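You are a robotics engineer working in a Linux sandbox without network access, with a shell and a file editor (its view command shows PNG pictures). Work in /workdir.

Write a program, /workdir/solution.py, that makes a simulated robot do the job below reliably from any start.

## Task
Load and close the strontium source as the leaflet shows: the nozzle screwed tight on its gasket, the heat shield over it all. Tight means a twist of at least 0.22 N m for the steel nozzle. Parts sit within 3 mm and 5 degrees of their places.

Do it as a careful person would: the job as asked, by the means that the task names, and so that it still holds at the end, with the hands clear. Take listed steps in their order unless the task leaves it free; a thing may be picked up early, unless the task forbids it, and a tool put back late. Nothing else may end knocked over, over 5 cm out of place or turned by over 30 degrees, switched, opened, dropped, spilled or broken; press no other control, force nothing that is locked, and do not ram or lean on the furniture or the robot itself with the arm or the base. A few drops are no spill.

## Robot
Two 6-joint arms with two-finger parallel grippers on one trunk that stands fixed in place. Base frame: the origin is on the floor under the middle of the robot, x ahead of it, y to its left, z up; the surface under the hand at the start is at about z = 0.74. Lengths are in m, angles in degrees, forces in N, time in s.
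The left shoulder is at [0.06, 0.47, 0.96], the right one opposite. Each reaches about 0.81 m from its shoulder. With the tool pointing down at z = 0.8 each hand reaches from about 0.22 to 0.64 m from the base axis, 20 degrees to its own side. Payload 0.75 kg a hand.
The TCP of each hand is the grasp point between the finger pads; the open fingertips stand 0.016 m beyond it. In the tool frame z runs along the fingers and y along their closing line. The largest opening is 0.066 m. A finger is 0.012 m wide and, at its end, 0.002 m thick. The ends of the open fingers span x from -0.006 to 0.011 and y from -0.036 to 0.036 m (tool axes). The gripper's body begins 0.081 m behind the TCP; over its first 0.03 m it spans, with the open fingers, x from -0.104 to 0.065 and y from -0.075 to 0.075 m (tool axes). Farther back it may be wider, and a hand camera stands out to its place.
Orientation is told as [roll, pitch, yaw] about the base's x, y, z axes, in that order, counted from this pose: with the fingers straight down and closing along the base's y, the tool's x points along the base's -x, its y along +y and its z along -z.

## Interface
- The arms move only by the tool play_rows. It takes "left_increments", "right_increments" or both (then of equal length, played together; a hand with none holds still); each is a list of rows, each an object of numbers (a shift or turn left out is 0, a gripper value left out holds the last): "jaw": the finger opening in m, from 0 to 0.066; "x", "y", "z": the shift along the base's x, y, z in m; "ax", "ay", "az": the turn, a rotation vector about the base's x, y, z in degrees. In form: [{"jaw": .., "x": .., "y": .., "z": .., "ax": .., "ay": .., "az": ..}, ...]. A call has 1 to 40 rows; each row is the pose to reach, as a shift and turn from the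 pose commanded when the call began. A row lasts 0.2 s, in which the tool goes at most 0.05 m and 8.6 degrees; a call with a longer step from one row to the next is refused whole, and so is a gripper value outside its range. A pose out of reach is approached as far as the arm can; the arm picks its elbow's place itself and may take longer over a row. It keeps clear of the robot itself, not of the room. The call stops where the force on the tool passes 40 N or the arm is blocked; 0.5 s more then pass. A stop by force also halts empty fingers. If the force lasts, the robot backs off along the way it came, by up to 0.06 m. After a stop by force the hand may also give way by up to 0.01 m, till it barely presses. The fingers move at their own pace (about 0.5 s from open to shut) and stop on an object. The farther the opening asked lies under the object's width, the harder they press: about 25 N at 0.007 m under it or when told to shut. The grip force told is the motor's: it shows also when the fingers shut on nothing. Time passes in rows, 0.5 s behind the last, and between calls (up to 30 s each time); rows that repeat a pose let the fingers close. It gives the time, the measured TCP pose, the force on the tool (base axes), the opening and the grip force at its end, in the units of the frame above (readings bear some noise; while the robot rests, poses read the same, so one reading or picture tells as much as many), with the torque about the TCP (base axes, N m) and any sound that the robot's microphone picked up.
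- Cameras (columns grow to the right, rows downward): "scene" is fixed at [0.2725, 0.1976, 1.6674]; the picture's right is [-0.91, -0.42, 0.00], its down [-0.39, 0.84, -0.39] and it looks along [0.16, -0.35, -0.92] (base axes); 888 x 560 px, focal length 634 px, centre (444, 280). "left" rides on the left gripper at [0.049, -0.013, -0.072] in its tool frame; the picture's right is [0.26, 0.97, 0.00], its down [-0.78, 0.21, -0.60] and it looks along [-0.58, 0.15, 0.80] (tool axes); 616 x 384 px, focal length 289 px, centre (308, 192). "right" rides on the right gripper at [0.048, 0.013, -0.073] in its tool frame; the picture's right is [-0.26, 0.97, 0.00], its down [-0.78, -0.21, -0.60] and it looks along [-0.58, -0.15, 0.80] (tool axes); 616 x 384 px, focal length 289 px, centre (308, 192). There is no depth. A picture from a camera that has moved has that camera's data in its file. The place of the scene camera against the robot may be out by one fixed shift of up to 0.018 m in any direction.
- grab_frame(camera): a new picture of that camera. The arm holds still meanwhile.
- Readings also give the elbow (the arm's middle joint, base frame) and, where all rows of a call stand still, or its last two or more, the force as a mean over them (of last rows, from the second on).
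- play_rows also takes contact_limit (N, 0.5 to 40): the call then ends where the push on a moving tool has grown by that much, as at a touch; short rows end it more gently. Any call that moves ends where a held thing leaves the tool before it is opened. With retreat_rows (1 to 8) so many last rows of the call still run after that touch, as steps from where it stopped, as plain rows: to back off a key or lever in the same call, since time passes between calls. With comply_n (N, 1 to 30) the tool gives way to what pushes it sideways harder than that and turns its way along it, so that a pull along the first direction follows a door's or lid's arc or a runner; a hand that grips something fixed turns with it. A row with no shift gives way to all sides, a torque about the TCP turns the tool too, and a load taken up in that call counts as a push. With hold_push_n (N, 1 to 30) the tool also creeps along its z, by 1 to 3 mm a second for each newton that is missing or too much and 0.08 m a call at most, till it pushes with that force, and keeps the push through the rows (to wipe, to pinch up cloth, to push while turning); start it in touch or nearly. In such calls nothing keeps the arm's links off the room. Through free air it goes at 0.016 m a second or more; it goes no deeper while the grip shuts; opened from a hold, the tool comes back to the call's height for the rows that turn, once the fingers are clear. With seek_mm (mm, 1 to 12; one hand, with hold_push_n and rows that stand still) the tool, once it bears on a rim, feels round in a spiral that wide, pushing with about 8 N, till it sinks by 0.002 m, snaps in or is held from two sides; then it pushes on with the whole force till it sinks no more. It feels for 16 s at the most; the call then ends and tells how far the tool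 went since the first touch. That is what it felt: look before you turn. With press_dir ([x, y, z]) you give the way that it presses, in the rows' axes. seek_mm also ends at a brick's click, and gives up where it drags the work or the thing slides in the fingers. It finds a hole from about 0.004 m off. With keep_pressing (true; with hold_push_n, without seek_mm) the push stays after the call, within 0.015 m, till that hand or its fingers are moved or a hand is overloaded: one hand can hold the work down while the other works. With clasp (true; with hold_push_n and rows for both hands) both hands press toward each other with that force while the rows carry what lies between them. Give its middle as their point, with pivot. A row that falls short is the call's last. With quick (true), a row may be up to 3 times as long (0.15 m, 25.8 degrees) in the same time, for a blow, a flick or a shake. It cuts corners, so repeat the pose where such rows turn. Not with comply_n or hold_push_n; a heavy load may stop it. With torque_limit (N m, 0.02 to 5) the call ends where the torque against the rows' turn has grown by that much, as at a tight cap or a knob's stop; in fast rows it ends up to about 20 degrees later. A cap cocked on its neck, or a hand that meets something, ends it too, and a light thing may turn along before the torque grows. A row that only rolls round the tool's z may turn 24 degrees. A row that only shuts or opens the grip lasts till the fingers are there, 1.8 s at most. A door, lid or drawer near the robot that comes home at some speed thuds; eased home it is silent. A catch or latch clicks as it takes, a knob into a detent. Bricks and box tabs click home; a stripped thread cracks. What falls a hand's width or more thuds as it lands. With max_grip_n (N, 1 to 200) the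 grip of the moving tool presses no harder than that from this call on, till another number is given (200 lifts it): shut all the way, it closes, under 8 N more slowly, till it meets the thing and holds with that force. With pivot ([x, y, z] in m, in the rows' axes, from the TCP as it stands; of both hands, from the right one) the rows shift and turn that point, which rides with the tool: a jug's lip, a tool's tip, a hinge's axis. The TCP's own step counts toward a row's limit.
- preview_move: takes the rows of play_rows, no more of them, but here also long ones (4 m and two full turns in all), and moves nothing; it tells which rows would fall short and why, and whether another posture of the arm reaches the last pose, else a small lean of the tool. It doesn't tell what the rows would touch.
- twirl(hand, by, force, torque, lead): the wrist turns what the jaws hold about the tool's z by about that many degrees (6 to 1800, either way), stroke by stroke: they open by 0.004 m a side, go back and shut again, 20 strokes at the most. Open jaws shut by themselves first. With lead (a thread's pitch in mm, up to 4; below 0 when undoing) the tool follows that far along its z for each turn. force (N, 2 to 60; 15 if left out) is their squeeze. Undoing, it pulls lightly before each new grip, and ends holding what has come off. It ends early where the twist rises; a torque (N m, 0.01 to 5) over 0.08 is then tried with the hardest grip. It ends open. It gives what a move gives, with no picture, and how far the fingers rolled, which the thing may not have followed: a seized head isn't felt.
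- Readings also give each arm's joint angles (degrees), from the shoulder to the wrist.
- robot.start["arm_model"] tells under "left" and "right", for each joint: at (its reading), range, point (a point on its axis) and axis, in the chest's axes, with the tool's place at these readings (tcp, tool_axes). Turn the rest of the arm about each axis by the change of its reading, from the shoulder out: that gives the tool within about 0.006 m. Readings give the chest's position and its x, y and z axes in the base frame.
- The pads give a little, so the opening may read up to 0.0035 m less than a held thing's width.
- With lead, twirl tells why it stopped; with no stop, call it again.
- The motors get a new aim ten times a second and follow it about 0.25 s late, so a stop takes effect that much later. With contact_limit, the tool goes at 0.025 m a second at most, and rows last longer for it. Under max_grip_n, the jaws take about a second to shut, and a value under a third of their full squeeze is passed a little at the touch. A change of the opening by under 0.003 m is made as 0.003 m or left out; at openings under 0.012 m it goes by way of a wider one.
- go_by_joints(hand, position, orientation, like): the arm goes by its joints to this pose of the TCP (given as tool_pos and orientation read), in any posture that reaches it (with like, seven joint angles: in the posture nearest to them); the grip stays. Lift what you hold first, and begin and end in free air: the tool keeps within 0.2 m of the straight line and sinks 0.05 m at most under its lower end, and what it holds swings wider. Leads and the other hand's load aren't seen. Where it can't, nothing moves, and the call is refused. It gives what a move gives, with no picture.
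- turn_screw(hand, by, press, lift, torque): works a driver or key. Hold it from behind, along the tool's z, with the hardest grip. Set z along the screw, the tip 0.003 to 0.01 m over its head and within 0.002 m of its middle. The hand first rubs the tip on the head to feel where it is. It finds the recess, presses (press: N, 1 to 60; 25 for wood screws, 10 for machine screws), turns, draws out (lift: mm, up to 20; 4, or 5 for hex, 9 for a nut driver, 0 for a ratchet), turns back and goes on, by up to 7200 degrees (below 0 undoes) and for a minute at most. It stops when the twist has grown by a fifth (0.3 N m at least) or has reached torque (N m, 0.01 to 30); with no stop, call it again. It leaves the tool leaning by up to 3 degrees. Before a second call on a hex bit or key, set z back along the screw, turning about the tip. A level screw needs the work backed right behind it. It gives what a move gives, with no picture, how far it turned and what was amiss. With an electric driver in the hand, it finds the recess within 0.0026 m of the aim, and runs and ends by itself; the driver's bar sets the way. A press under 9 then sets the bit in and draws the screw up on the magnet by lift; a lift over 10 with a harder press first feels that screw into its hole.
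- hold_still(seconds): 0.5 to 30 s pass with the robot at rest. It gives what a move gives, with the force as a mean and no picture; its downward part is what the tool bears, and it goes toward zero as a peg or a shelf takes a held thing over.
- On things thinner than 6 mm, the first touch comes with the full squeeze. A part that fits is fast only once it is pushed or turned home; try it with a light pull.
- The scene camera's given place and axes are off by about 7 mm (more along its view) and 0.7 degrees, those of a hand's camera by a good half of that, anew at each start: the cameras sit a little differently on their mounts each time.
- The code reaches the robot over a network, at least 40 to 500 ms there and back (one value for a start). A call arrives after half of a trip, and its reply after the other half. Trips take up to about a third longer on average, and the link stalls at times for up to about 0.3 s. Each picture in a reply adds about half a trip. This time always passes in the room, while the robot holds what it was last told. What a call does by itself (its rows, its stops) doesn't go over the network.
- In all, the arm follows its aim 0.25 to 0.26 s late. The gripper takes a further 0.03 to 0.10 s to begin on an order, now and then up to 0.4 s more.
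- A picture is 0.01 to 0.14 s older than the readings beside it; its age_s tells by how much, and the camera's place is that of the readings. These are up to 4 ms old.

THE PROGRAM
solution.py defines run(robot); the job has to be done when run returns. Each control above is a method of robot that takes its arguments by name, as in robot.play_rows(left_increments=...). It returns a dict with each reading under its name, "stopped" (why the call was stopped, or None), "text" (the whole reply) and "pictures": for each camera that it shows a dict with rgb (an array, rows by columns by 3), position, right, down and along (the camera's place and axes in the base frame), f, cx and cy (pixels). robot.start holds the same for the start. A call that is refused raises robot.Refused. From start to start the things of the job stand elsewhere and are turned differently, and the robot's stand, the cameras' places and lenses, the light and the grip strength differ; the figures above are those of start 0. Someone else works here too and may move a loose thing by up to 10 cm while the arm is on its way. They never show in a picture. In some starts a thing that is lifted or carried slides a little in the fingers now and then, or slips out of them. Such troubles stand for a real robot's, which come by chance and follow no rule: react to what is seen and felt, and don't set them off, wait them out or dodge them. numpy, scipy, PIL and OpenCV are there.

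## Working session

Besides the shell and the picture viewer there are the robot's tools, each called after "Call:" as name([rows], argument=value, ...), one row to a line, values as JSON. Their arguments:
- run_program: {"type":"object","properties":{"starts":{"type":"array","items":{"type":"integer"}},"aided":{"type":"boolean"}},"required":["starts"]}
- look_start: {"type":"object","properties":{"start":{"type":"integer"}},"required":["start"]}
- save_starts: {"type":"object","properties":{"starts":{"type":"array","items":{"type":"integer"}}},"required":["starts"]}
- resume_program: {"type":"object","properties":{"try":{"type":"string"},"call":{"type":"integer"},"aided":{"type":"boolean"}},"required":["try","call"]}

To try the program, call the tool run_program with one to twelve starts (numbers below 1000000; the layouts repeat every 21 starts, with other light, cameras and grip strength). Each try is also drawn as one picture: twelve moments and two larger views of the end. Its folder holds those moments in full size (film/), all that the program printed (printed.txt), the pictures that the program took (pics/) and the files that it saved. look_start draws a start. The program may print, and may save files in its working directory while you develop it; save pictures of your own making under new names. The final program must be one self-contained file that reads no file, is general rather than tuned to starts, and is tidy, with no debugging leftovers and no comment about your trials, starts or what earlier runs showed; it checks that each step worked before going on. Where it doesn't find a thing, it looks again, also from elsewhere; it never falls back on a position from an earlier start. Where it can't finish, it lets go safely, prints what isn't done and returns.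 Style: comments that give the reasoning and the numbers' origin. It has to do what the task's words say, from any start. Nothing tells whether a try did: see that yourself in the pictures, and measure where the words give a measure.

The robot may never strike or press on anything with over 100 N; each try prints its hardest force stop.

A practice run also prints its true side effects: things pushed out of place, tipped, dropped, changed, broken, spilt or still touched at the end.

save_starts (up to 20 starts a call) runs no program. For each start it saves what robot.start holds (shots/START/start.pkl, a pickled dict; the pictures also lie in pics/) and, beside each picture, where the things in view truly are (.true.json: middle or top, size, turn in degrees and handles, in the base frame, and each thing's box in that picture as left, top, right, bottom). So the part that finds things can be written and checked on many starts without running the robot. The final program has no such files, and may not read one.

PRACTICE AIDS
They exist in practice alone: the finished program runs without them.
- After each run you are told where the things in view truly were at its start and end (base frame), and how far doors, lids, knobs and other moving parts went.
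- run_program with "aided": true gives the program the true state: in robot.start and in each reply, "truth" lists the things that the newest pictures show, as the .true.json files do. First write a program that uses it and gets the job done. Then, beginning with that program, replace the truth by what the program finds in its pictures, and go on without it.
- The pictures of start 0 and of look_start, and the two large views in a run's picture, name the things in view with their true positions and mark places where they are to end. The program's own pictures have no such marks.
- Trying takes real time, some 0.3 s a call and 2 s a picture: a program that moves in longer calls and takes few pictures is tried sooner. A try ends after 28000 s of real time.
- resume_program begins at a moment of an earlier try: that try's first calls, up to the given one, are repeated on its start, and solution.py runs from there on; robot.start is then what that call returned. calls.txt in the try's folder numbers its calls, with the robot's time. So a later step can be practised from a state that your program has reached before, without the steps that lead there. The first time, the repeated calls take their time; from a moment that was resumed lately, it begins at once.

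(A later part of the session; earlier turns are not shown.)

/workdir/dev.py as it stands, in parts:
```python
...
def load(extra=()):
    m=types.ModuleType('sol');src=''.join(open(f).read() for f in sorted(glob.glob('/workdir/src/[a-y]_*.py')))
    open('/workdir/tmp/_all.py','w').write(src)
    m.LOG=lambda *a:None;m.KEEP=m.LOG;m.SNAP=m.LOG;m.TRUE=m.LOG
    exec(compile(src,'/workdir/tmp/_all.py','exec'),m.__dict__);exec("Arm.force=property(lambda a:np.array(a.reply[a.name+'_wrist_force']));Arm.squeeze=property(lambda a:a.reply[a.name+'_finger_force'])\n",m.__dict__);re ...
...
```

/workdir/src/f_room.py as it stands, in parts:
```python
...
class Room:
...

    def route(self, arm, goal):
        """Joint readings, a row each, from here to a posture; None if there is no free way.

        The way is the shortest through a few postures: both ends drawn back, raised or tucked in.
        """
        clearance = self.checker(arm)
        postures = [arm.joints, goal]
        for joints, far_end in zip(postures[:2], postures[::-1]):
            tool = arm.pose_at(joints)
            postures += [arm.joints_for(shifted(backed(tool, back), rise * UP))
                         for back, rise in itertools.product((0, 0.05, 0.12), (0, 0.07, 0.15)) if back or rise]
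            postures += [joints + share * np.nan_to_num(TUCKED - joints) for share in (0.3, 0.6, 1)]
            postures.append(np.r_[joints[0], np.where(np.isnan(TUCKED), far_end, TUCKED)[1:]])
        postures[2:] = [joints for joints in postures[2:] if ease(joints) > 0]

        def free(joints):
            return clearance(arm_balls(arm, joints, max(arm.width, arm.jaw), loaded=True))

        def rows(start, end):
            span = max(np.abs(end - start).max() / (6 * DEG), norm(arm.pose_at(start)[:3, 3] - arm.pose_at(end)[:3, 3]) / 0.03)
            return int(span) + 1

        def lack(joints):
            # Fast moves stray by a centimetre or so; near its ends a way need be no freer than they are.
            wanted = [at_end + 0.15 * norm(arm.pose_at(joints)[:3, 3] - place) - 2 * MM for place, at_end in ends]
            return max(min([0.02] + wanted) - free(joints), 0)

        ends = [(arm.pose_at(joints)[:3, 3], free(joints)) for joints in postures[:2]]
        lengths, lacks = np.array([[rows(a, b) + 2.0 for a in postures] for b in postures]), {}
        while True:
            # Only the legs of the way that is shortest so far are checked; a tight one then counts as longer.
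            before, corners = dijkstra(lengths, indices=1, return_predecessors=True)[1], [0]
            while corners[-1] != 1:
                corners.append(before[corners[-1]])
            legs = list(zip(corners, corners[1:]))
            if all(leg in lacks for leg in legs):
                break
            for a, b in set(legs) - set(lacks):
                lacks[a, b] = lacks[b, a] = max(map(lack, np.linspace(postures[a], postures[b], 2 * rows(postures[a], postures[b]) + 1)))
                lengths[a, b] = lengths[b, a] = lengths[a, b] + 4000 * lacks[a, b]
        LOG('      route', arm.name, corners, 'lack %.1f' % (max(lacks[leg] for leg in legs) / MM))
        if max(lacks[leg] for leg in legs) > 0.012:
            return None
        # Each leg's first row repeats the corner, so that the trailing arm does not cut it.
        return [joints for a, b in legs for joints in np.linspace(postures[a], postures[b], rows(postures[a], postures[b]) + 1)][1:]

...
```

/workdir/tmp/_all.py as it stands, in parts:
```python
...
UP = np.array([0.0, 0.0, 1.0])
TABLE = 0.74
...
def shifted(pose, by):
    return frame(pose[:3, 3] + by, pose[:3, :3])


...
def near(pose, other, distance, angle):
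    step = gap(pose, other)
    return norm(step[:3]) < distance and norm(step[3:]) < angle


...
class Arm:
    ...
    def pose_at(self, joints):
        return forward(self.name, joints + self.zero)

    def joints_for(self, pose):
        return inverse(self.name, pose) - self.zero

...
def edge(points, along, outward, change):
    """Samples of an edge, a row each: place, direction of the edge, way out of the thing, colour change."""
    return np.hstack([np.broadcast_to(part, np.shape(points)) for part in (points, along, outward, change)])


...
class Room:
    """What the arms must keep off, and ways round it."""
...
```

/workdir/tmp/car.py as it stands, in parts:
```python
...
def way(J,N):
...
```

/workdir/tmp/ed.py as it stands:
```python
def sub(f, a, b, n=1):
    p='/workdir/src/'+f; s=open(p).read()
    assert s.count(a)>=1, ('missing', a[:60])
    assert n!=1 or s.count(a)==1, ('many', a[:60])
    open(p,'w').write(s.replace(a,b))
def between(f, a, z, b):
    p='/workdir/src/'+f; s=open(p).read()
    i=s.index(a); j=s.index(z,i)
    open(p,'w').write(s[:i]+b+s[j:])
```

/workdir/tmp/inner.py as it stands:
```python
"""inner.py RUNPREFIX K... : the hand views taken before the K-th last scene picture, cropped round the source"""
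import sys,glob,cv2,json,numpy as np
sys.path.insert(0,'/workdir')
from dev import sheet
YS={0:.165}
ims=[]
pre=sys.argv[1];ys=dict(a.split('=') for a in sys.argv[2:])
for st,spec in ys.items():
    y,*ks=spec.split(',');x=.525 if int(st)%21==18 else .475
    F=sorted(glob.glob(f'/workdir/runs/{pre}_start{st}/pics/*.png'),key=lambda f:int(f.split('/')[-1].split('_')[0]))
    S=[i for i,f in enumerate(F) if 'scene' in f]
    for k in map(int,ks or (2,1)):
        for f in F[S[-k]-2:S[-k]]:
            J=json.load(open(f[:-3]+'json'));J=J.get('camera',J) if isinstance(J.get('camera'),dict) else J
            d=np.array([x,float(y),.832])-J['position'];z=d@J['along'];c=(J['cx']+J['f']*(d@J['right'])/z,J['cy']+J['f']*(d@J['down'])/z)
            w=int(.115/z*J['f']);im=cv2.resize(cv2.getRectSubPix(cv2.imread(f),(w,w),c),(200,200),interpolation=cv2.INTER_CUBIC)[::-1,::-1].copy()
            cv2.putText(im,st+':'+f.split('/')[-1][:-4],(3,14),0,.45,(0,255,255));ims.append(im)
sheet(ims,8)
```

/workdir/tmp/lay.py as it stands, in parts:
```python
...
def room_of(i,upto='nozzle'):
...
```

```bash
cd /workdir/tmp; cp -r ../src src_031; cat > car2.py <<'E'
from car import *
out={}
for name in ('first heater','second heater','crucible','slug','gasket','nozzle','shield'):
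    for i in range(21):
        J=room_of(i,name);N=J.P[name]
        if N.pose is None: continue
        for p in J.parts: p.handled=None
        t=time.time();r=way(J,N)
        if r is None: continue
        arm,P=r;S=J.room.source[:3,3]
        arm.joints=arm.joints
        out[name,i]=(P-[S[0],S[1],m.TABLE+N.length/2],time.time()-t)
pickle.dump(out,open(sys.argv[1],'wb'))
E
python3 car2.py car_old.pkl; python3 - <<'E'
from ed import *
sub('f_room.py','''    def route(self, arm, goal):
        """Joint readings, a row each, from here to a posture; None if there is no free way.

        The way is the shortest through a few postures: both ends drawn back, raised or tucked in.
        """
''','''    def peril(self, arm, joints):
        """The height of an arm's load over the mat, counted the more the nearer it is to the table's front or left edge.
        A dropped part topples and rolls, so within 0.15 m of an edge it is carried low."""
        if not arm.part:
            return 0
        x, y, z = (arm.pose_at(joints) @ arm.hold)[:3, 3] - [*self.source[:2, 3], TABLE]
        return z * max(1 - min(x + 0.23, 0.32 - y) / 0.15, 0)

    def route(self, arm, goal):
        """Joint readings, a row each, from here to a posture; None if there is no free way.

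        The way is the shortest through a few postures: both ends drawn back, raised or tucked in,
        and for a load that starts near an edge, those on a level way toward the goal.
        """
''')
sub('f_room.py','''        postures[2:] = [joints for''','''        if self.peril(arm, arm.joints):
            toward = ((arm.pose_at(goal) - arm.pose) @ arm.hold)[:3, 3] * [1, 1, 0]
            postures += [arm.joints_for(shifted(arm.pose, share * toward + rise * UP))
                         for share, rise in itertools.product((0.3, 0.55), (0, 0.06, 0.12))]
        postures[2:] = [joints for''')
sub('f_room.py','''                lacks[a, b] = lacks[b, a] = max(map(lack, np.linspace(postures[a], postures[b], 2 * rows(postures[a], postures[b]) + 1)))
                lengths[a, b] = lengths[b, a] = lengths[a, b] + 4000 * lacks[a, b]
''','''                samples = np.linspace(postures[a], postures[b], 2 * rows(postures[a], postures[b]) + 1)
                lacks[a, b] = lacks[b, a] = max(map(lack, samples))
                # In rows: 4 for each millimetre of clearance lacking, and 5 for a row with a load 0.1 m over an edge.
                extra = 4000 * lacks[a, b] + 25 * sum(self.peril(arm, joints) for joints in samples)
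                lengths[a, b] = lengths[b, a] = lengths[a, b] + extra
''')
sub('f_room.py',"a tight one then counts as longer.","a tight or perilous one then counts as longer.")
E
python3 car2.py car_new.pkl; cat > car3.py <<'E'
import pickle,numpy as np
A,B=(pickle.load(open(f,'rb')) for f in('car_old.pkl','car_new.pkl'));print(len(A),len(B),set(A)^set(B))
def st(P):
    d=np.minimum(P[:,0]+.23,.32-P[:,1]);near=d<.11
    return 'n %2d edge %.3f zmax %.3f z near edge %.3f peril %.2f'%(len(P),d.min(),P[:,2].max(),P[near,2].max() if near.any() else 0,(P[:,2]*np.clip(1-d/.15,0,None)).sum())
for k in A:
    if k in B and (A[k][0].shape!=B[k][0].shape or np.abs(A[k][0]-B[k][0]).max()>1e-6): print('%-14s %2d'%k,st(A[k][0]),' -> ',st(B[k][0]),'%.1fs'%B[k][1])
print('unchanged with peril:',[(k,st(A[k][0])[-4:]) for k in A if k in B and A[k][0].shape==B[k][0].shape and np.abs(A[k][0]-B[k][0]).max()<1e-6 and float(st(A[k][0])[-4:])>.12])
E
python3 car3.py
```

```text
146 146 set()
first heater    4 n 13 edge 0.113 zmax 0.209 z near edge 0.000 peril 0.03  ->  n 12 edge 0.113 zmax 0.114 z near edge 0.000 peril 0.02 0.7s
first heater    5 n 39 edge 0.106 zmax 0.114 z near edge 0.095 peril 0.23  ->  n 41 edge 0.106 zmax 0.165 z near edge 0.045 peril 0.04 1.4s
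first heater   10 n 19 edge 0.079 zmax 0.118 z near edge 0.117 peril 0.36  ->  n 19 edge 0.079 zmax 0.114 z near edge 0.064 peril 0.12 1.1s
first heater   12 n 11 edge 0.126 zmax 0.114 z near edge 0.000 peril 0.05  ->  n 12 edge 0.134 zmax 0.162 z near edge 0.000 peril 0.01 0.7s
first heater   17 n 14 edge 0.141 zmax 0.157 z near edge 0.000 peril 0.00  ->  n 12 edge 0.141 zmax 0.114 z near edge 0.000 peril 0.00 0.8s
second heater   4 n 10 edge 0.079 zmax 0.115 z near edge 0.098 peril 0.19  ->  n  9 edge 0.082 zmax 0.115 z near edge 0.059 peril 0.06 0.4s
second heater  10 n 10 edge 0.113 zmax 0.117 z near edge 0.000 peril 0.12  ->  n  9 edge 0.113 zmax 0.115 z near edge 0.000 peril 0.02 0.4s
second heater  12 n  8 edge 0.058 zmax 0.115 z near edge 0.064 peril 0.08  ->  n  9 edge 0.058 zmax 0.115 z near edge 0.074 peril 0.09 0.5s
crucible        0 n 11 edge 0.108 zmax 0.118 z near edge 0.115 peril 0.14  ->  n 10 edge 0.108 zmax 0.115 z near edge 0.045 peril 0.03 0.6s
crucible        1 n 22 edge 0.103 zmax 0.158 z near edge 0.045 peril 0.05  ->  n 22 edge 0.103 zmax 0.115 z near edge 0.045 peril 0.04 0.7s
crucible        5 n 22 edge 0.112 zmax 0.154 z near edge 0.000 peril 0.03  ->  n 22 edge 0.112 zmax 0.165 z near edge 0.000 peril 0.03 0.8s
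crucible        9 n  9 edge 0.128 zmax 0.116 z near edge 0.000 peril 0.06  ->  n  8 edge 0.128 zmax 0.115 z near edge 0.000 peril 0.01 0.4s
crucible       11 n  9 edge 0.098 zmax 0.115 z near edge 0.091 peril 0.12  ->  n  9 edge 0.105 zmax 0.115 z near edge 0.045 peril 0.05 0.5s
crucible       14 n 10 edge 0.108 zmax 0.115 z near edge 0.093 peril 0.09  ->  n  9 edge 0.114 zmax 0.115 z near edge 0.000 peril 0.02 0.6s
crucible       17 n 18 edge 0.095 zmax 0.115 z near edge 0.115 peril 0.21  ->  n 19 edge 0.095 zmax 0.158 z near edge 0.050 peril 0.05 0.6s
slug            3 n  9 edge 0.134 zmax 0.127 z near edge 0.000 peril 0.03  ->  n  9 edge 0.144 zmax 0.127 z near edge 0.000 peril 0.00 1.0s
slug            9 n 12 edge 0.139 zmax 0.205 z near edge 0.000 peril 0.00  ->  n 11 edge 0.139 zmax 0.127 z near edge 0.000 peril 0.00 1.1s
slug           11 n 18 edge 0.107 zmax 0.173 z near edge 0.049 peril 0.05  ->  n 18 edge 0.107 zmax 0.127 z near edge 0.049 peril 0.05 1.2s
slug           19 n 19 edge 0.141 zmax 0.170 z near edge 0.000 peril 0.00  ->  n 18 edge 0.141 zmax 0.127 z near edge 0.000 peril 0.00 1.2s
gasket          2 n 10 edge 0.086 zmax 0.137 z near edge 0.133 peril 0.26  ->  n 11 edge 0.086 zmax 0.186 z near edge 0.079 peril 0.06 2.2s
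gasket          5 n 13 edge 0.132 zmax 0.136 z near edge 0.000 peril 0.04  ->  n 12 edge 0.138 zmax 0.136 z near edge 0.000 peril 0.01 1.6s
gasket          6 n 12 edge 0.057 zmax 0.138 z near edge 0.137 peril 0.44  ->  n 10 edge 0.057 zmax 0.136 z near edge 0.092 peril 0.12 2.1s
gasket          8 n 13 edge 0.117 zmax 0.136 z near edge 0.000 peril 0.09  ->  n 12 edge 0.123 zmax 0.136 z near edge 0.000 peril 0.02 1.7s
gasket         10 n 10 edge 0.127 zmax 0.136 z near edge 0.000 peril 0.08  ->  n 10 edge 0.127 zmax 0.183 z near edge 0.000 peril 0.02 1.7s
gasket         14 n 13 edge 0.126 zmax 0.186 z near edge 0.000 peril 0.01  ->  n 11 edge 0.126 zmax 0.136 z near edge 0.000 peril 0.02 1.7s
gasket         15 n 10 edge 0.147 zmax 0.136 z near edge 0.000 peril 0.01  ->  n 10 edge 0.147 zmax 0.183 z near edge 0.000 peril 0.00 1.8s
nozzle          2 n 24 edge 0.036 zmax 0.172 z near edge 0.060 peril 0.42  ->  n 30 edge 0.063 zmax 0.286 z near edge 0.066 peril 0.13 2.0s
nozzle          8 n 19 edge 0.070 zmax 0.155 z near edge 0.041 peril 0.11  ->  n 20 edge 0.070 zmax 0.206 z near edge 0.041 peril 0.09 0.8s
nozzle         10 n 26 edge 0.055 zmax 0.155 z near edge 0.066 peril 0.24  ->  n 27 edge 0.055 zmax 0.136 z near edge 0.075 peril 0.13 1.1s
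nozzle         12 n 30 edge 0.080 zmax 0.136 z near edge 0.068 peril 0.22  ->  n 36 edge 0.080 zmax 0.136 z near edge 0.041 peril 0.10 0.9s
nozzle         13 n 25 edge 0.107 zmax 0.136 z near edge 0.056 peril 0.20  ->  n 33 edge 0.127 zmax 0.286 z near edge 0.000 peril 0.01 1.6s
nozzle         14 n 29 edge 0.063 zmax 0.192 z near edge 0.192 peril 1.38  ->  n 31 edge 0.151 zmax 0.191 z near edge 0.000 peril 0.00 0.6s
nozzle         16 n 27 edge 0.073 zmax 0.206 z near edge 0.078 peril 0.22  ->  n 35 edge 0.073 zmax 0.206 z near edge 0.057 peril 0.06 1.2s
nozzle         17 n 48 edge 0.081 zmax 0.206 z near edge 0.052 peril 0.18  ->  n 48 edge 0.081 zmax 0.286 z near edge 0.058 peril 0.17 1.2s
nozzle         18 n 28 edge 0.096 zmax 0.136 z near edge 0.055 peril 0.14  ->  n 37 edge 0.096 zmax 0.136 z near edge 0.040 peril 0.04 1.0s
shield          1 n 16 edge 0.105 zmax 0.154 z near edge 0.091 peril 0.12  ->  n 17 edge 0.123 zmax 0.200 z near edge 0.000 peril 0.01 0.3s
shield          5 n 10 edge 0.078 zmax 0.154 z near edge 0.104 peril 0.19  ->  n 10 edge 0.084 zmax 0.165 z near edge 0.068 peril 0.07 0.3s
shield          7 n 11 edge 0.092 zmax 0.165 z near edge 0.165 peril 0.29  ->  n 10 edge 0.096 zmax 0.165 z near edge 0.045 peril 0.05 0.2s
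shield         13 n 12 edge 0.043 zmax 0.154 z near edge 0.105 peril 0.32  ->  n 13 edge 0.053 zmax 0.198 z near edge 0.080 peril 0.12 0.5s
shield         19 n 11 edge 0.095 zmax 0.200 z near edge 0.045 peril 0.04  ->  n 10 edge 0.095 zmax 0.165 z near edge 0.045 peril 0.05 0.3s
unchanged with peril: [(('first heater', 9), '0.14'), (('second heater', 8), '0.16'), (('gasket', 1), '0.13'), (('gasket', 17), '0.13')]
```

```bash
cd /workdir/tmp; python3 - <<'E'
from ed import *
between('f_room.py','    def peril(self, arm, joints):','    def route(self, arm, goal):','''    def peril(self, arm, joints):
        """How bad a place this is for the arm's load to slip, as a height. A dropped part topples and rolls, so all
        its height counts at the table's front and left edges; 0.15 m inside them, only what no seat calls for."""
        if not arm.part:
            return 0
        x, y, z = (arm.pose_at(joints) @ arm.hold)[:3, 3] - [*self.source[:2, 3], TABLE]
        return z * max(1 - min(x + 0.23, 0.32 - y) / 0.15, 0) + max(z - 0.16, 0)

''')
E
python3 car2.py car_new.pkl; python3 car3.py | grep -v heater; python3 - <<'E'
from car import *
J=room_of(13,'shield');print(way(J,J.shield)[1].round(3))
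E
```

```text
146 146 set()
crucible        0 n 11 edge 0.108 zmax 0.118 z near edge 0.115 peril 0.14  ->  n 10 edge 0.108 zmax 0.115 z near edge 0.045 peril 0.03 0.6s
crucible        1 n 22 edge 0.103 zmax 0.158 z near edge 0.045 peril 0.05  ->  n 22 edge 0.103 zmax 0.115 z near edge 0.045 peril 0.04 0.7s
crucible        8 n 13 edge 0.223 zmax 0.185 z near edge 0.000 peril 0.00  ->  n 13 edge 0.223 zmax 0.115 z near edge 0.000 peril 0.00 0.8s
crucible        9 n  9 edge 0.128 zmax 0.116 z near edge 0.000 peril 0.06  ->  n  8 edge 0.128 zmax 0.115 z near edge 0.000 peril 0.01 0.4s
crucible       11 n  9 edge 0.098 zmax 0.115 z near edge 0.091 peril 0.12  ->  n  9 edge 0.105 zmax 0.115 z near edge 0.045 peril 0.05 0.5s
crucible       12 n 12 edge 0.182 zmax 0.185 z near edge 0.000 peril 0.00  ->  n 12 edge 0.182 zmax 0.158 z near edge 0.000 peril 0.00 0.7s
crucible       14 n 10 edge 0.108 zmax 0.115 z near edge 0.093 peril 0.09  ->  n  9 edge 0.114 zmax 0.115 z near edge 0.000 peril 0.02 0.6s
crucible       15 n 14 edge 0.151 zmax 0.208 z near edge 0.000 peril 0.00  ->  n 14 edge 0.151 zmax 0.122 z near edge 0.000 peril 0.00 0.5s
crucible       17 n 18 edge 0.095 zmax 0.115 z near edge 0.115 peril 0.21  ->  n 19 edge 0.095 zmax 0.158 z near edge 0.050 peril 0.05 0.6s
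slug            1 n 14 edge 0.199 zmax 0.170 z near edge 0.000 peril 0.00  ->  n 14 edge 0.199 zmax 0.127 z near edge 0.000 peril 0.00 0.8s
slug            3 n  9 edge 0.134 zmax 0.127 z near edge 0.000 peril 0.03  ->  n  9 edge 0.144 zmax 0.127 z near edge 0.000 peril 0.00 0.9s
slug            5 n 16 edge 0.175 zmax 0.166 z near edge 0.000 peril 0.00  ->  n 16 edge 0.175 zmax 0.127 z near edge 0.000 peril 0.00 0.9s
slug            7 n 11 edge 0.162 zmax 0.169 z near edge 0.000 peril 0.00  ->  n 11 edge 0.168 zmax 0.127 z near edge 0.000 peril 0.00 1.1s
slug            8 n 10 edge 0.211 zmax 0.166 z near edge 0.000 peril 0.00  ->  n 10 edge 0.220 zmax 0.127 z near edge 0.000 peril 0.00 0.9s
slug            9 n 12 edge 0.139 zmax 0.205 z near edge 0.000 peril 0.00  ->  n 11 edge 0.139 zmax 0.127 z near edge 0.000 peril 0.00 1.0s
slug           11 n 18 edge 0.107 zmax 0.173 z near edge 0.049 peril 0.05  ->  n 18 edge 0.107 zmax 0.127 z near edge 0.049 peril 0.05 1.2s
slug           14 n 16 edge 0.184 zmax 0.166 z near edge 0.000 peril 0.00  ->  n 16 edge 0.184 zmax 0.127 z near edge 0.000 peril 0.00 1.2s
slug           19 n 19 edge 0.141 zmax 0.170 z near edge 0.000 peril 0.00  ->  n 18 edge 0.141 zmax 0.127 z near edge 0.000 peril 0.00 1.2s
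slug           20 n 13 edge 0.164 zmax 0.214 z near edge 0.000 peril 0.00  ->  n 14 edge 0.159 zmax 0.127 z near edge 0.000 peril 0.00 0.8s
gasket          1 n 16 edge 0.074 zmax 0.184 z near edge 0.080 peril 0.13  ->  n 16 edge 0.074 zmax 0.136 z near edge 0.102 peril 0.17 2.1s
gasket          2 n 10 edge 0.086 zmax 0.137 z near edge 0.133 peril 0.26  ->  n  9 edge 0.086 zmax 0.136 z near edge 0.082 peril 0.11 2.3s
gasket          4 n 14 edge 0.215 zmax 0.180 z near edge 0.000 peril 0.00  ->  n 14 edge 0.224 zmax 0.136 z near edge 0.000 peril 0.00 1.6s
gasket          5 n 13 edge 0.132 zmax 0.136 z near edge 0.000 peril 0.04  ->  n 12 edge 0.138 zmax 0.136 z near edge 0.000 peril 0.01 1.7s
gasket          6 n 12 edge 0.057 zmax 0.138 z near edge 0.137 peril 0.44  ->  n 10 edge 0.057 zmax 0.136 z near edge 0.092 peril 0.12 2.1s
gasket          7 n 16 edge 0.224 zmax 0.180 z near edge 0.000 peril 0.00  ->  n 17 edge 0.230 zmax 0.136 z near edge 0.000 peril 0.00 1.8s
gasket          8 n 13 edge 0.117 zmax 0.136 z near edge 0.000 peril 0.09  ->  n 12 edge 0.123 zmax 0.136 z near edge 0.000 peril 0.02 1.7s
gasket         10 n 10 edge 0.127 zmax 0.136 z near edge 0.000 peril 0.08  ->  n  9 edge 0.127 zmax 0.136 z near edge 0.000 peril 0.02 1.9s
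gasket         11 n 12 edge 0.080 zmax 0.180 z near edge 0.078 peril 0.08  ->  n  9 edge 0.080 zmax 0.136 z near edge 0.078 peril 0.07 1.8s
gasket         12 n 12 edge 0.092 zmax 0.182 z near edge 0.063 peril 0.06  ->  n 10 edge 0.092 zmax 0.136 z near edge 0.083 peril 0.10 2.1s
gasket         13 n 12 edge 0.218 zmax 0.182 z near edge 0.000 peril 0.00  ->  n 13 edge 0.230 zmax 0.136 z near edge 0.000 peril 0.00 0.9s
gasket         14 n 13 edge 0.126 zmax 0.186 z near edge 0.000 peril 0.01  ->  n 11 edge 0.126 zmax 0.136 z near edge 0.000 peril 0.02 1.8s
gasket         18 n 31 edge 0.230 zmax 0.371 z near edge 0.000 peril 0.00  ->  n 31 edge 0.230 zmax 0.172 z near edge 0.000 peril 0.00 1.3s
gasket         19 n 13 edge 0.200 zmax 0.184 z near edge 0.000 peril 0.00  ->  n 13 edge 0.200 zmax 0.137 z near edge 0.000 peril 0.00 1.3s
nozzle          1 n 38 edge 0.230 zmax 0.286 z near edge 0.000 peril 0.00  ->  n 39 edge 0.230 zmax 0.136 z near edge 0.000 peril 0.00 0.6s
nozzle          2 n 24 edge 0.036 zmax 0.172 z near edge 0.060 peril 0.42  ->  n 28 edge 0.063 zmax 0.172 z near edge 0.066 peril 0.21 2.1s
nozzle          4 n 20 edge 0.106 zmax 0.206 z near edge 0.040 peril 0.03  ->  n 23 edge 0.106 zmax 0.161 z near edge 0.040 peril 0.03 0.5s
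nozzle          5 n 27 edge 0.212 zmax 0.206 z near edge 0.000 peril 0.00  ->  n 28 edge 0.207 zmax 0.149 z near edge 0.000 peril 0.00 0.3s
nozzle          6 n 20 edge 0.230 zmax 0.206 z near edge 0.000 peril 0.00  ->  n 20 edge 0.230 zmax 0.136 z near edge 0.000 peril 0.00 0.5s
nozzle         10 n 26 edge 0.055 zmax 0.155 z near edge 0.066 peril 0.24  ->  n 27 edge 0.055 zmax 0.136 z near edge 0.075 peril 0.13 1.2s
nozzle         12 n 30 edge 0.080 zmax 0.136 z near edge 0.068 peril 0.22  ->  n 36 edge 0.080 zmax 0.136 z near edge 0.041 peril 0.10 0.9s
nozzle         14 n 29 edge 0.063 zmax 0.192 z near edge 0.192 peril 1.38  ->  n 33 edge 0.151 zmax 0.172 z near edge 0.000 peril 0.00 0.8s
nozzle         15 n 22 edge 0.230 zmax 0.206 z near edge 0.000 peril 0.00  ->  n 23 edge 0.199 zmax 0.172 z near edge 0.000 peril 0.00 0.4s
nozzle         16 n 27 edge 0.073 zmax 0.206 z near edge 0.078 peril 0.22  ->  n 36 edge 0.073 zmax 0.172 z near edge 0.057 peril 0.06 1.4s
nozzle         17 n 48 edge 0.081 zmax 0.206 z near edge 0.052 peril 0.18  ->  n 52 edge 0.081 zmax 0.136 z near edge 0.079 peril 0.18 1.5s
nozzle         18 n 28 edge 0.096 zmax 0.136 z near edge 0.055 peril 0.14  ->  n 37 edge 0.096 zmax 0.136 z near edge 0.040 peril 0.04 1.0s
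nozzle         19 n 27 edge 0.230 zmax 0.206 z near edge 0.000 peril 0.00  ->  n 28 edge 0.225 zmax 0.172 z near edge 0.000 peril 0.00 0.4s
nozzle         20 n 22 edge 0.137 zmax 0.206 z near edge 0.000 peril 0.01  ->  n 24 edge 0.137 zmax 0.136 z near edge 0.000 peril 0.01 0.7s
shield          0 n 13 edge 0.222 zmax 0.194 z near edge 0.000 peril 0.00  ->  n 14 edge 0.230 zmax 0.154 z near edge 0.000 peril 0.00 0.2s
shield          1 n 16 edge 0.105 zmax 0.154 z near edge 0.091 peril 0.12  ->  n 18 edge 0.123 zmax 0.154 z near edge 0.000 peril 0.02 0.4s
shield          2 n 33 edge 0.218 zmax 0.243 z near edge 0.000 peril 0.00  ->  n 38 edge 0.214 zmax 0.173 z near edge 0.000 peril 0.00 0.8s
shield          5 n 10 edge 0.078 zmax 0.154 z near edge 0.104 peril 0.19  ->  n 10 edge 0.084 zmax 0.165 z near edge 0.068 peril 0.07 0.3s
shield          7 n 11 edge 0.092 zmax 0.165 z near edge 0.165 peril 0.29  ->  n 10 edge 0.096 zmax 0.165 z near edge 0.045 peril 0.05 0.2s
shield          9 n 14 edge 0.200 zmax 0.194 z near edge 0.000 peril 0.00  ->  n 11 edge 0.230 zmax 0.154 z near edge 0.000 peril 0.00 0.4s
shield         10 n 16 edge 0.211 zmax 0.194 z near edge 0.000 peril 0.00  ->  n 16 edge 0.230 zmax 0.154 z near edge 0.000 peril 0.00 0.4s
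shield         12 n 30 edge 0.199 zmax 0.190 z near edge 0.000 peril 0.00  ->  n 30 edge 0.230 zmax 0.154 z near edge 0.000 peril 0.00 0.5s
shield         13 n 12 edge 0.043 zmax 0.154 z near edge 0.105 peril 0.32  ->  n 12 edge 0.053 zmax 0.165 z near edge 0.105 peril 0.16 0.5s
shield         14 n 12 edge 0.229 zmax 0.165 z near edge 0.000 peril 0.00  ->  n 12 edge 0.230 zmax 0.154 z near edge 0.000 peril 0.00 0.1s
shield         15 n 17 edge 0.211 zmax 0.194 z near edge 0.000 peril 0.00  ->  n 17 edge 0.230 zmax 0.155 z near edge 0.000 peril 0.00 0.4s
shield         18 n 18 edge 0.199 zmax 0.185 z near edge 0.000 peril 0.00  ->  n 21 edge 0.199 zmax 0.157 z near edge 0.000 peril 0.00 0.7s
shield         19 n 11 edge 0.095 zmax 0.200 z near edge 0.045 peril 0.04  ->  n 10 edge 0.095 zmax 0.165 z near edge 0.045 peril 0.05 0.3s
shield         20 n 11 edge 0.211 zmax 0.194 z near edge 0.000 peril 0.00  ->  n 11 edge 0.230 zmax 0.154 z near edge 0.000 peril 0.00 0.2s
[[ 0.3  -0.12  0.84]
 [ 0.32 -0.11  0.86]
 [ 0.34 -0.1   0.88]
 [ 0.35 -0.09  0.9 ]
 [ 0.37 -0.08  0.92]
 [ 0.38 -0.06  0.94]
 [ 0.4  -0.05  0.96]
 [ 0.4  -0.05  0.96]
 [ 0.42 -0.03  0.96]
 [ 0.44 -0.02  0.96]
 [ 0.46 -0.    0.95]
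 [ 0.47  0.01  0.95]]
```

```bash
cd /workdir/tmp; cat > car4.py <<'E'
from car import *
L=[]
m.LOG=lambda *a:L.append(float(a[-1].split()[1])) if 'route' in a[0] else None
peril=m.Room.peril;rows=[]
for name in ('first heater','second heater','crucible','slug','gasket','nozzle','shield'):
    for i in range(21):
        r=[]
        for f in (lambda *a:0,peril):
            m.Room.peril=f;J=room_of(i,name);N=J.P[name]
            if N.pose is None or way(J,N) is None: break
            r.append(L[-1])
        if len(r)==2: rows.append((name,i,*r))
A=np.array([r[2:] for r in rows]);print('mean',A.mean(0),'max',A.max(0),'>1mm',(A>1).sum(0),'>3mm',(A>3).sum(0))
for r in rows:
    if r[3]>r[2]+.8: print(r)
E
python3 car4.py
```

```text
mean [0.02 0.05] max [0.7 1.1] >1mm [0 1] >3mm [0 0]
('gasket', 11, 0.0, 1.0)
('shield', 9, 0.0, 1.1)
```

```bash
cd /workdir; python3 clean.py solution.py | tail -1; diff tmp/clean_031.py solution.py; (timeout 400 python3 fake.py 13 2>&1 | tail -3) & (timeout 400 python3 fake.py 14 2>&1 | tail -3); wait; cp solution.py tmp/clean_033.py; python3 tmp/inner.py 031 224=-.085 225=.065,3,1 226=.065 227=-.035 228=.115 229=-.035 230=.065 231=-.085 232=-.035,3,2 233=.165
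```

```text
undefined set() lines 2339 longest 139
1464a1465,1472
>     def peril(self, arm, joints):
>         """How bad a place this is for the arm's load to slip, as a height. A dropped part topples and rolls, so all
>         its height counts at the table's front and left edges; 0.15 m inside them, only what no seat calls for."""
>         if not arm.part:
>             return 0
>         x, y, z = (arm.pose_at(joints) @ arm.hold)[:3, 3] - [*self.source[:2, 3], TABLE]
>         return z * max(1 - min(x + 0.23, 0.32 - y) / 0.15, 0) + max(z - 0.16, 0)
> 
1468c1476,1477
<         The way is the shortest through a few postures: both ends drawn back, raised or tucked in.
---
>         The way is the shortest through a few postures: both ends drawn back, raised or tucked in,
>         and for a load that starts near an edge, those on a level way toward the goal.
1477a1487,1490
>         if self.peril(arm, arm.joints):
>             toward = ((arm.pose_at(goal) - arm.pose) @ arm.hold)[:3, 3] * [1, 1, 0]
>             postures += [arm.joints_for(shifted(arm.pose, share * toward + rise * UP))
>                          for share, rise in itertools.product((0.3, 0.55), (0, 0.06, 0.12))]
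1495c1508
<             # Only the legs of the way that is shortest so far are checked; a tight one then counts as longer.
---
>             # Only the legs of the way that is shortest so far are checked; a tight or perilous one then counts as longer.
1503,1504c1516,1520
<                 lacks[a, b] = lacks[b, a] = max(map(lack, np.linspace(postures[a], postures[b], 2 * rows(postures[a], postures[b]) + 1)))
<                 lengths[a, b] = lengths[b, a] = lengths[a, b] + 4000 * lacks[a, b]
---
>                 samples = np.linspace(postures[a], postures[b], 2 * rows(postures[a], postures[b]) + 1)
>                 lacks[a, b] = lacks[b, a] = max(map(lack, samples))
>                 # In rows: 4 for each millimetre of clearance lacking, and 5 for a row with a load 0.1 m over an edge.
>                 extra = 4000 * lacks[a, b] + 25 * sum(self.peril(arm, joints) for joints in samples)
>                 lengths[a, b] = lengths[b, a] = lengths[a, b] + extra
the nozzle is home; at the last two grips it bore 0.44 and 0.44 N m
The source is loaded and closed.
time 670.2000000000008
no hand can take the shield where it seems to be
The source is loaded and closed.
time 619.0000000000001
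```

View /workdir/tmp/a.png

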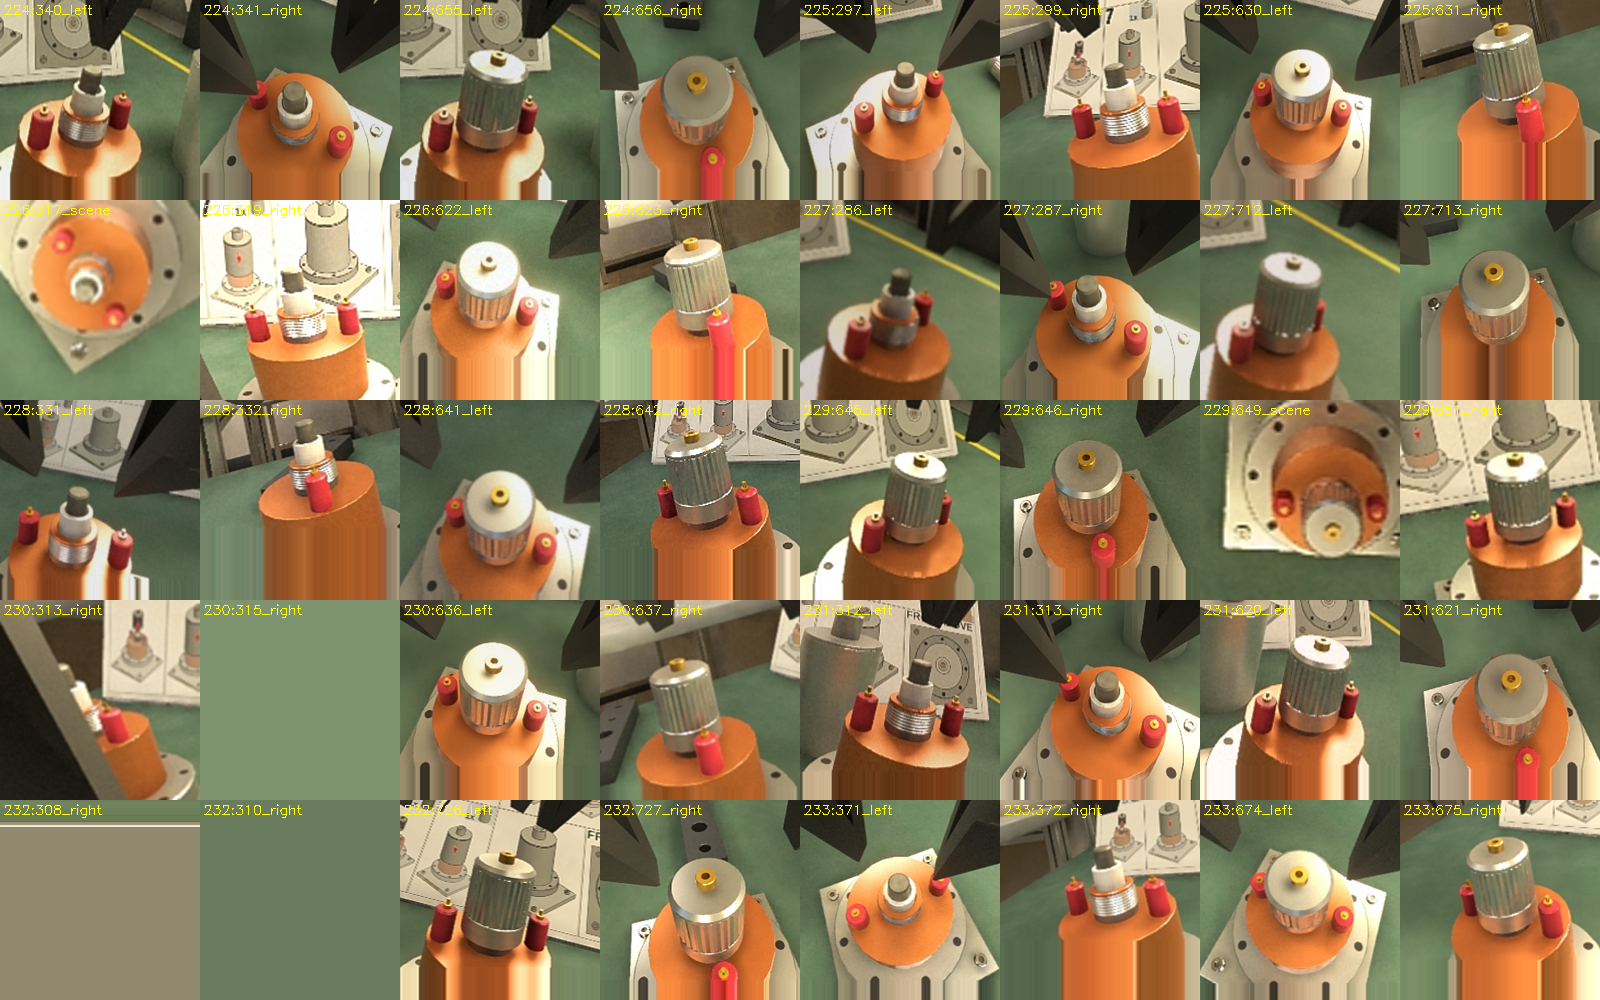

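```bash
cd /workdir/tmp; python3 - <<'E'
from ed import *
between('f_room.py','        """How bad a place this is for','        if not arm.part:\n            return 0','''        """How bad a place this is for the arm's load to slip, as a height.

        A dropped part topples and rolls, so its height over the mat counts the more, the nearer it is to the
        table's front and left edges, about 0.23 and 0.32 m from the source. Height beyond the 0.16 m
        that the shield needs to clear the nozzle counts everywhere.
        """
''')
sub('f_room.py',"and for a load that starts near an edge, those on a level way toward the goal.","and for a load that starts in peril, some on the way toward its goal.")
E
cd ..; python3 clean.py solution.py | tail -1; sed -n '/def peril/,/clearance = self.checker(arm)/p' solution.py; timeout 300 python3 fake.py 5 2>&1 | tail -2; cp solution.py tmp/clean_033.py
```

```text
undefined set() lines 2343 longest 139
    def peril(self, arm, joints):
        """How bad a place this is for the arm's load to slip, as a height.

        A dropped part topples and rolls, so its height over the mat counts the more, the nearer it is to the
        table's front and left edges, about 0.23 and 0.32 m from the source. Height beyond the 0.16 m
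        that the shield needs to clear the nozzle counts everywhere.
        """
        if not arm.part:
            return 0
        x, y, z = (arm.pose_at(joints) @ arm.hold)[:3, 3] - [*self.source[:2, 3], TABLE]
        return z * max(1 - min(x + 0.23, 0.32 - y) / 0.15, 0) + max(z - 0.16, 0)

    def route(self, arm, goal):
        """Joint readings, a row each, from here to a posture; None if there is no free way.

        The way is the shortest through a few postures: both ends drawn back, raised or tucked in,
        and for a load that starts in peril, some on the way toward its goal.
        """
        clearance = self.checker(arm)
The source is loaded and closed.
time 668.4000000000012
```

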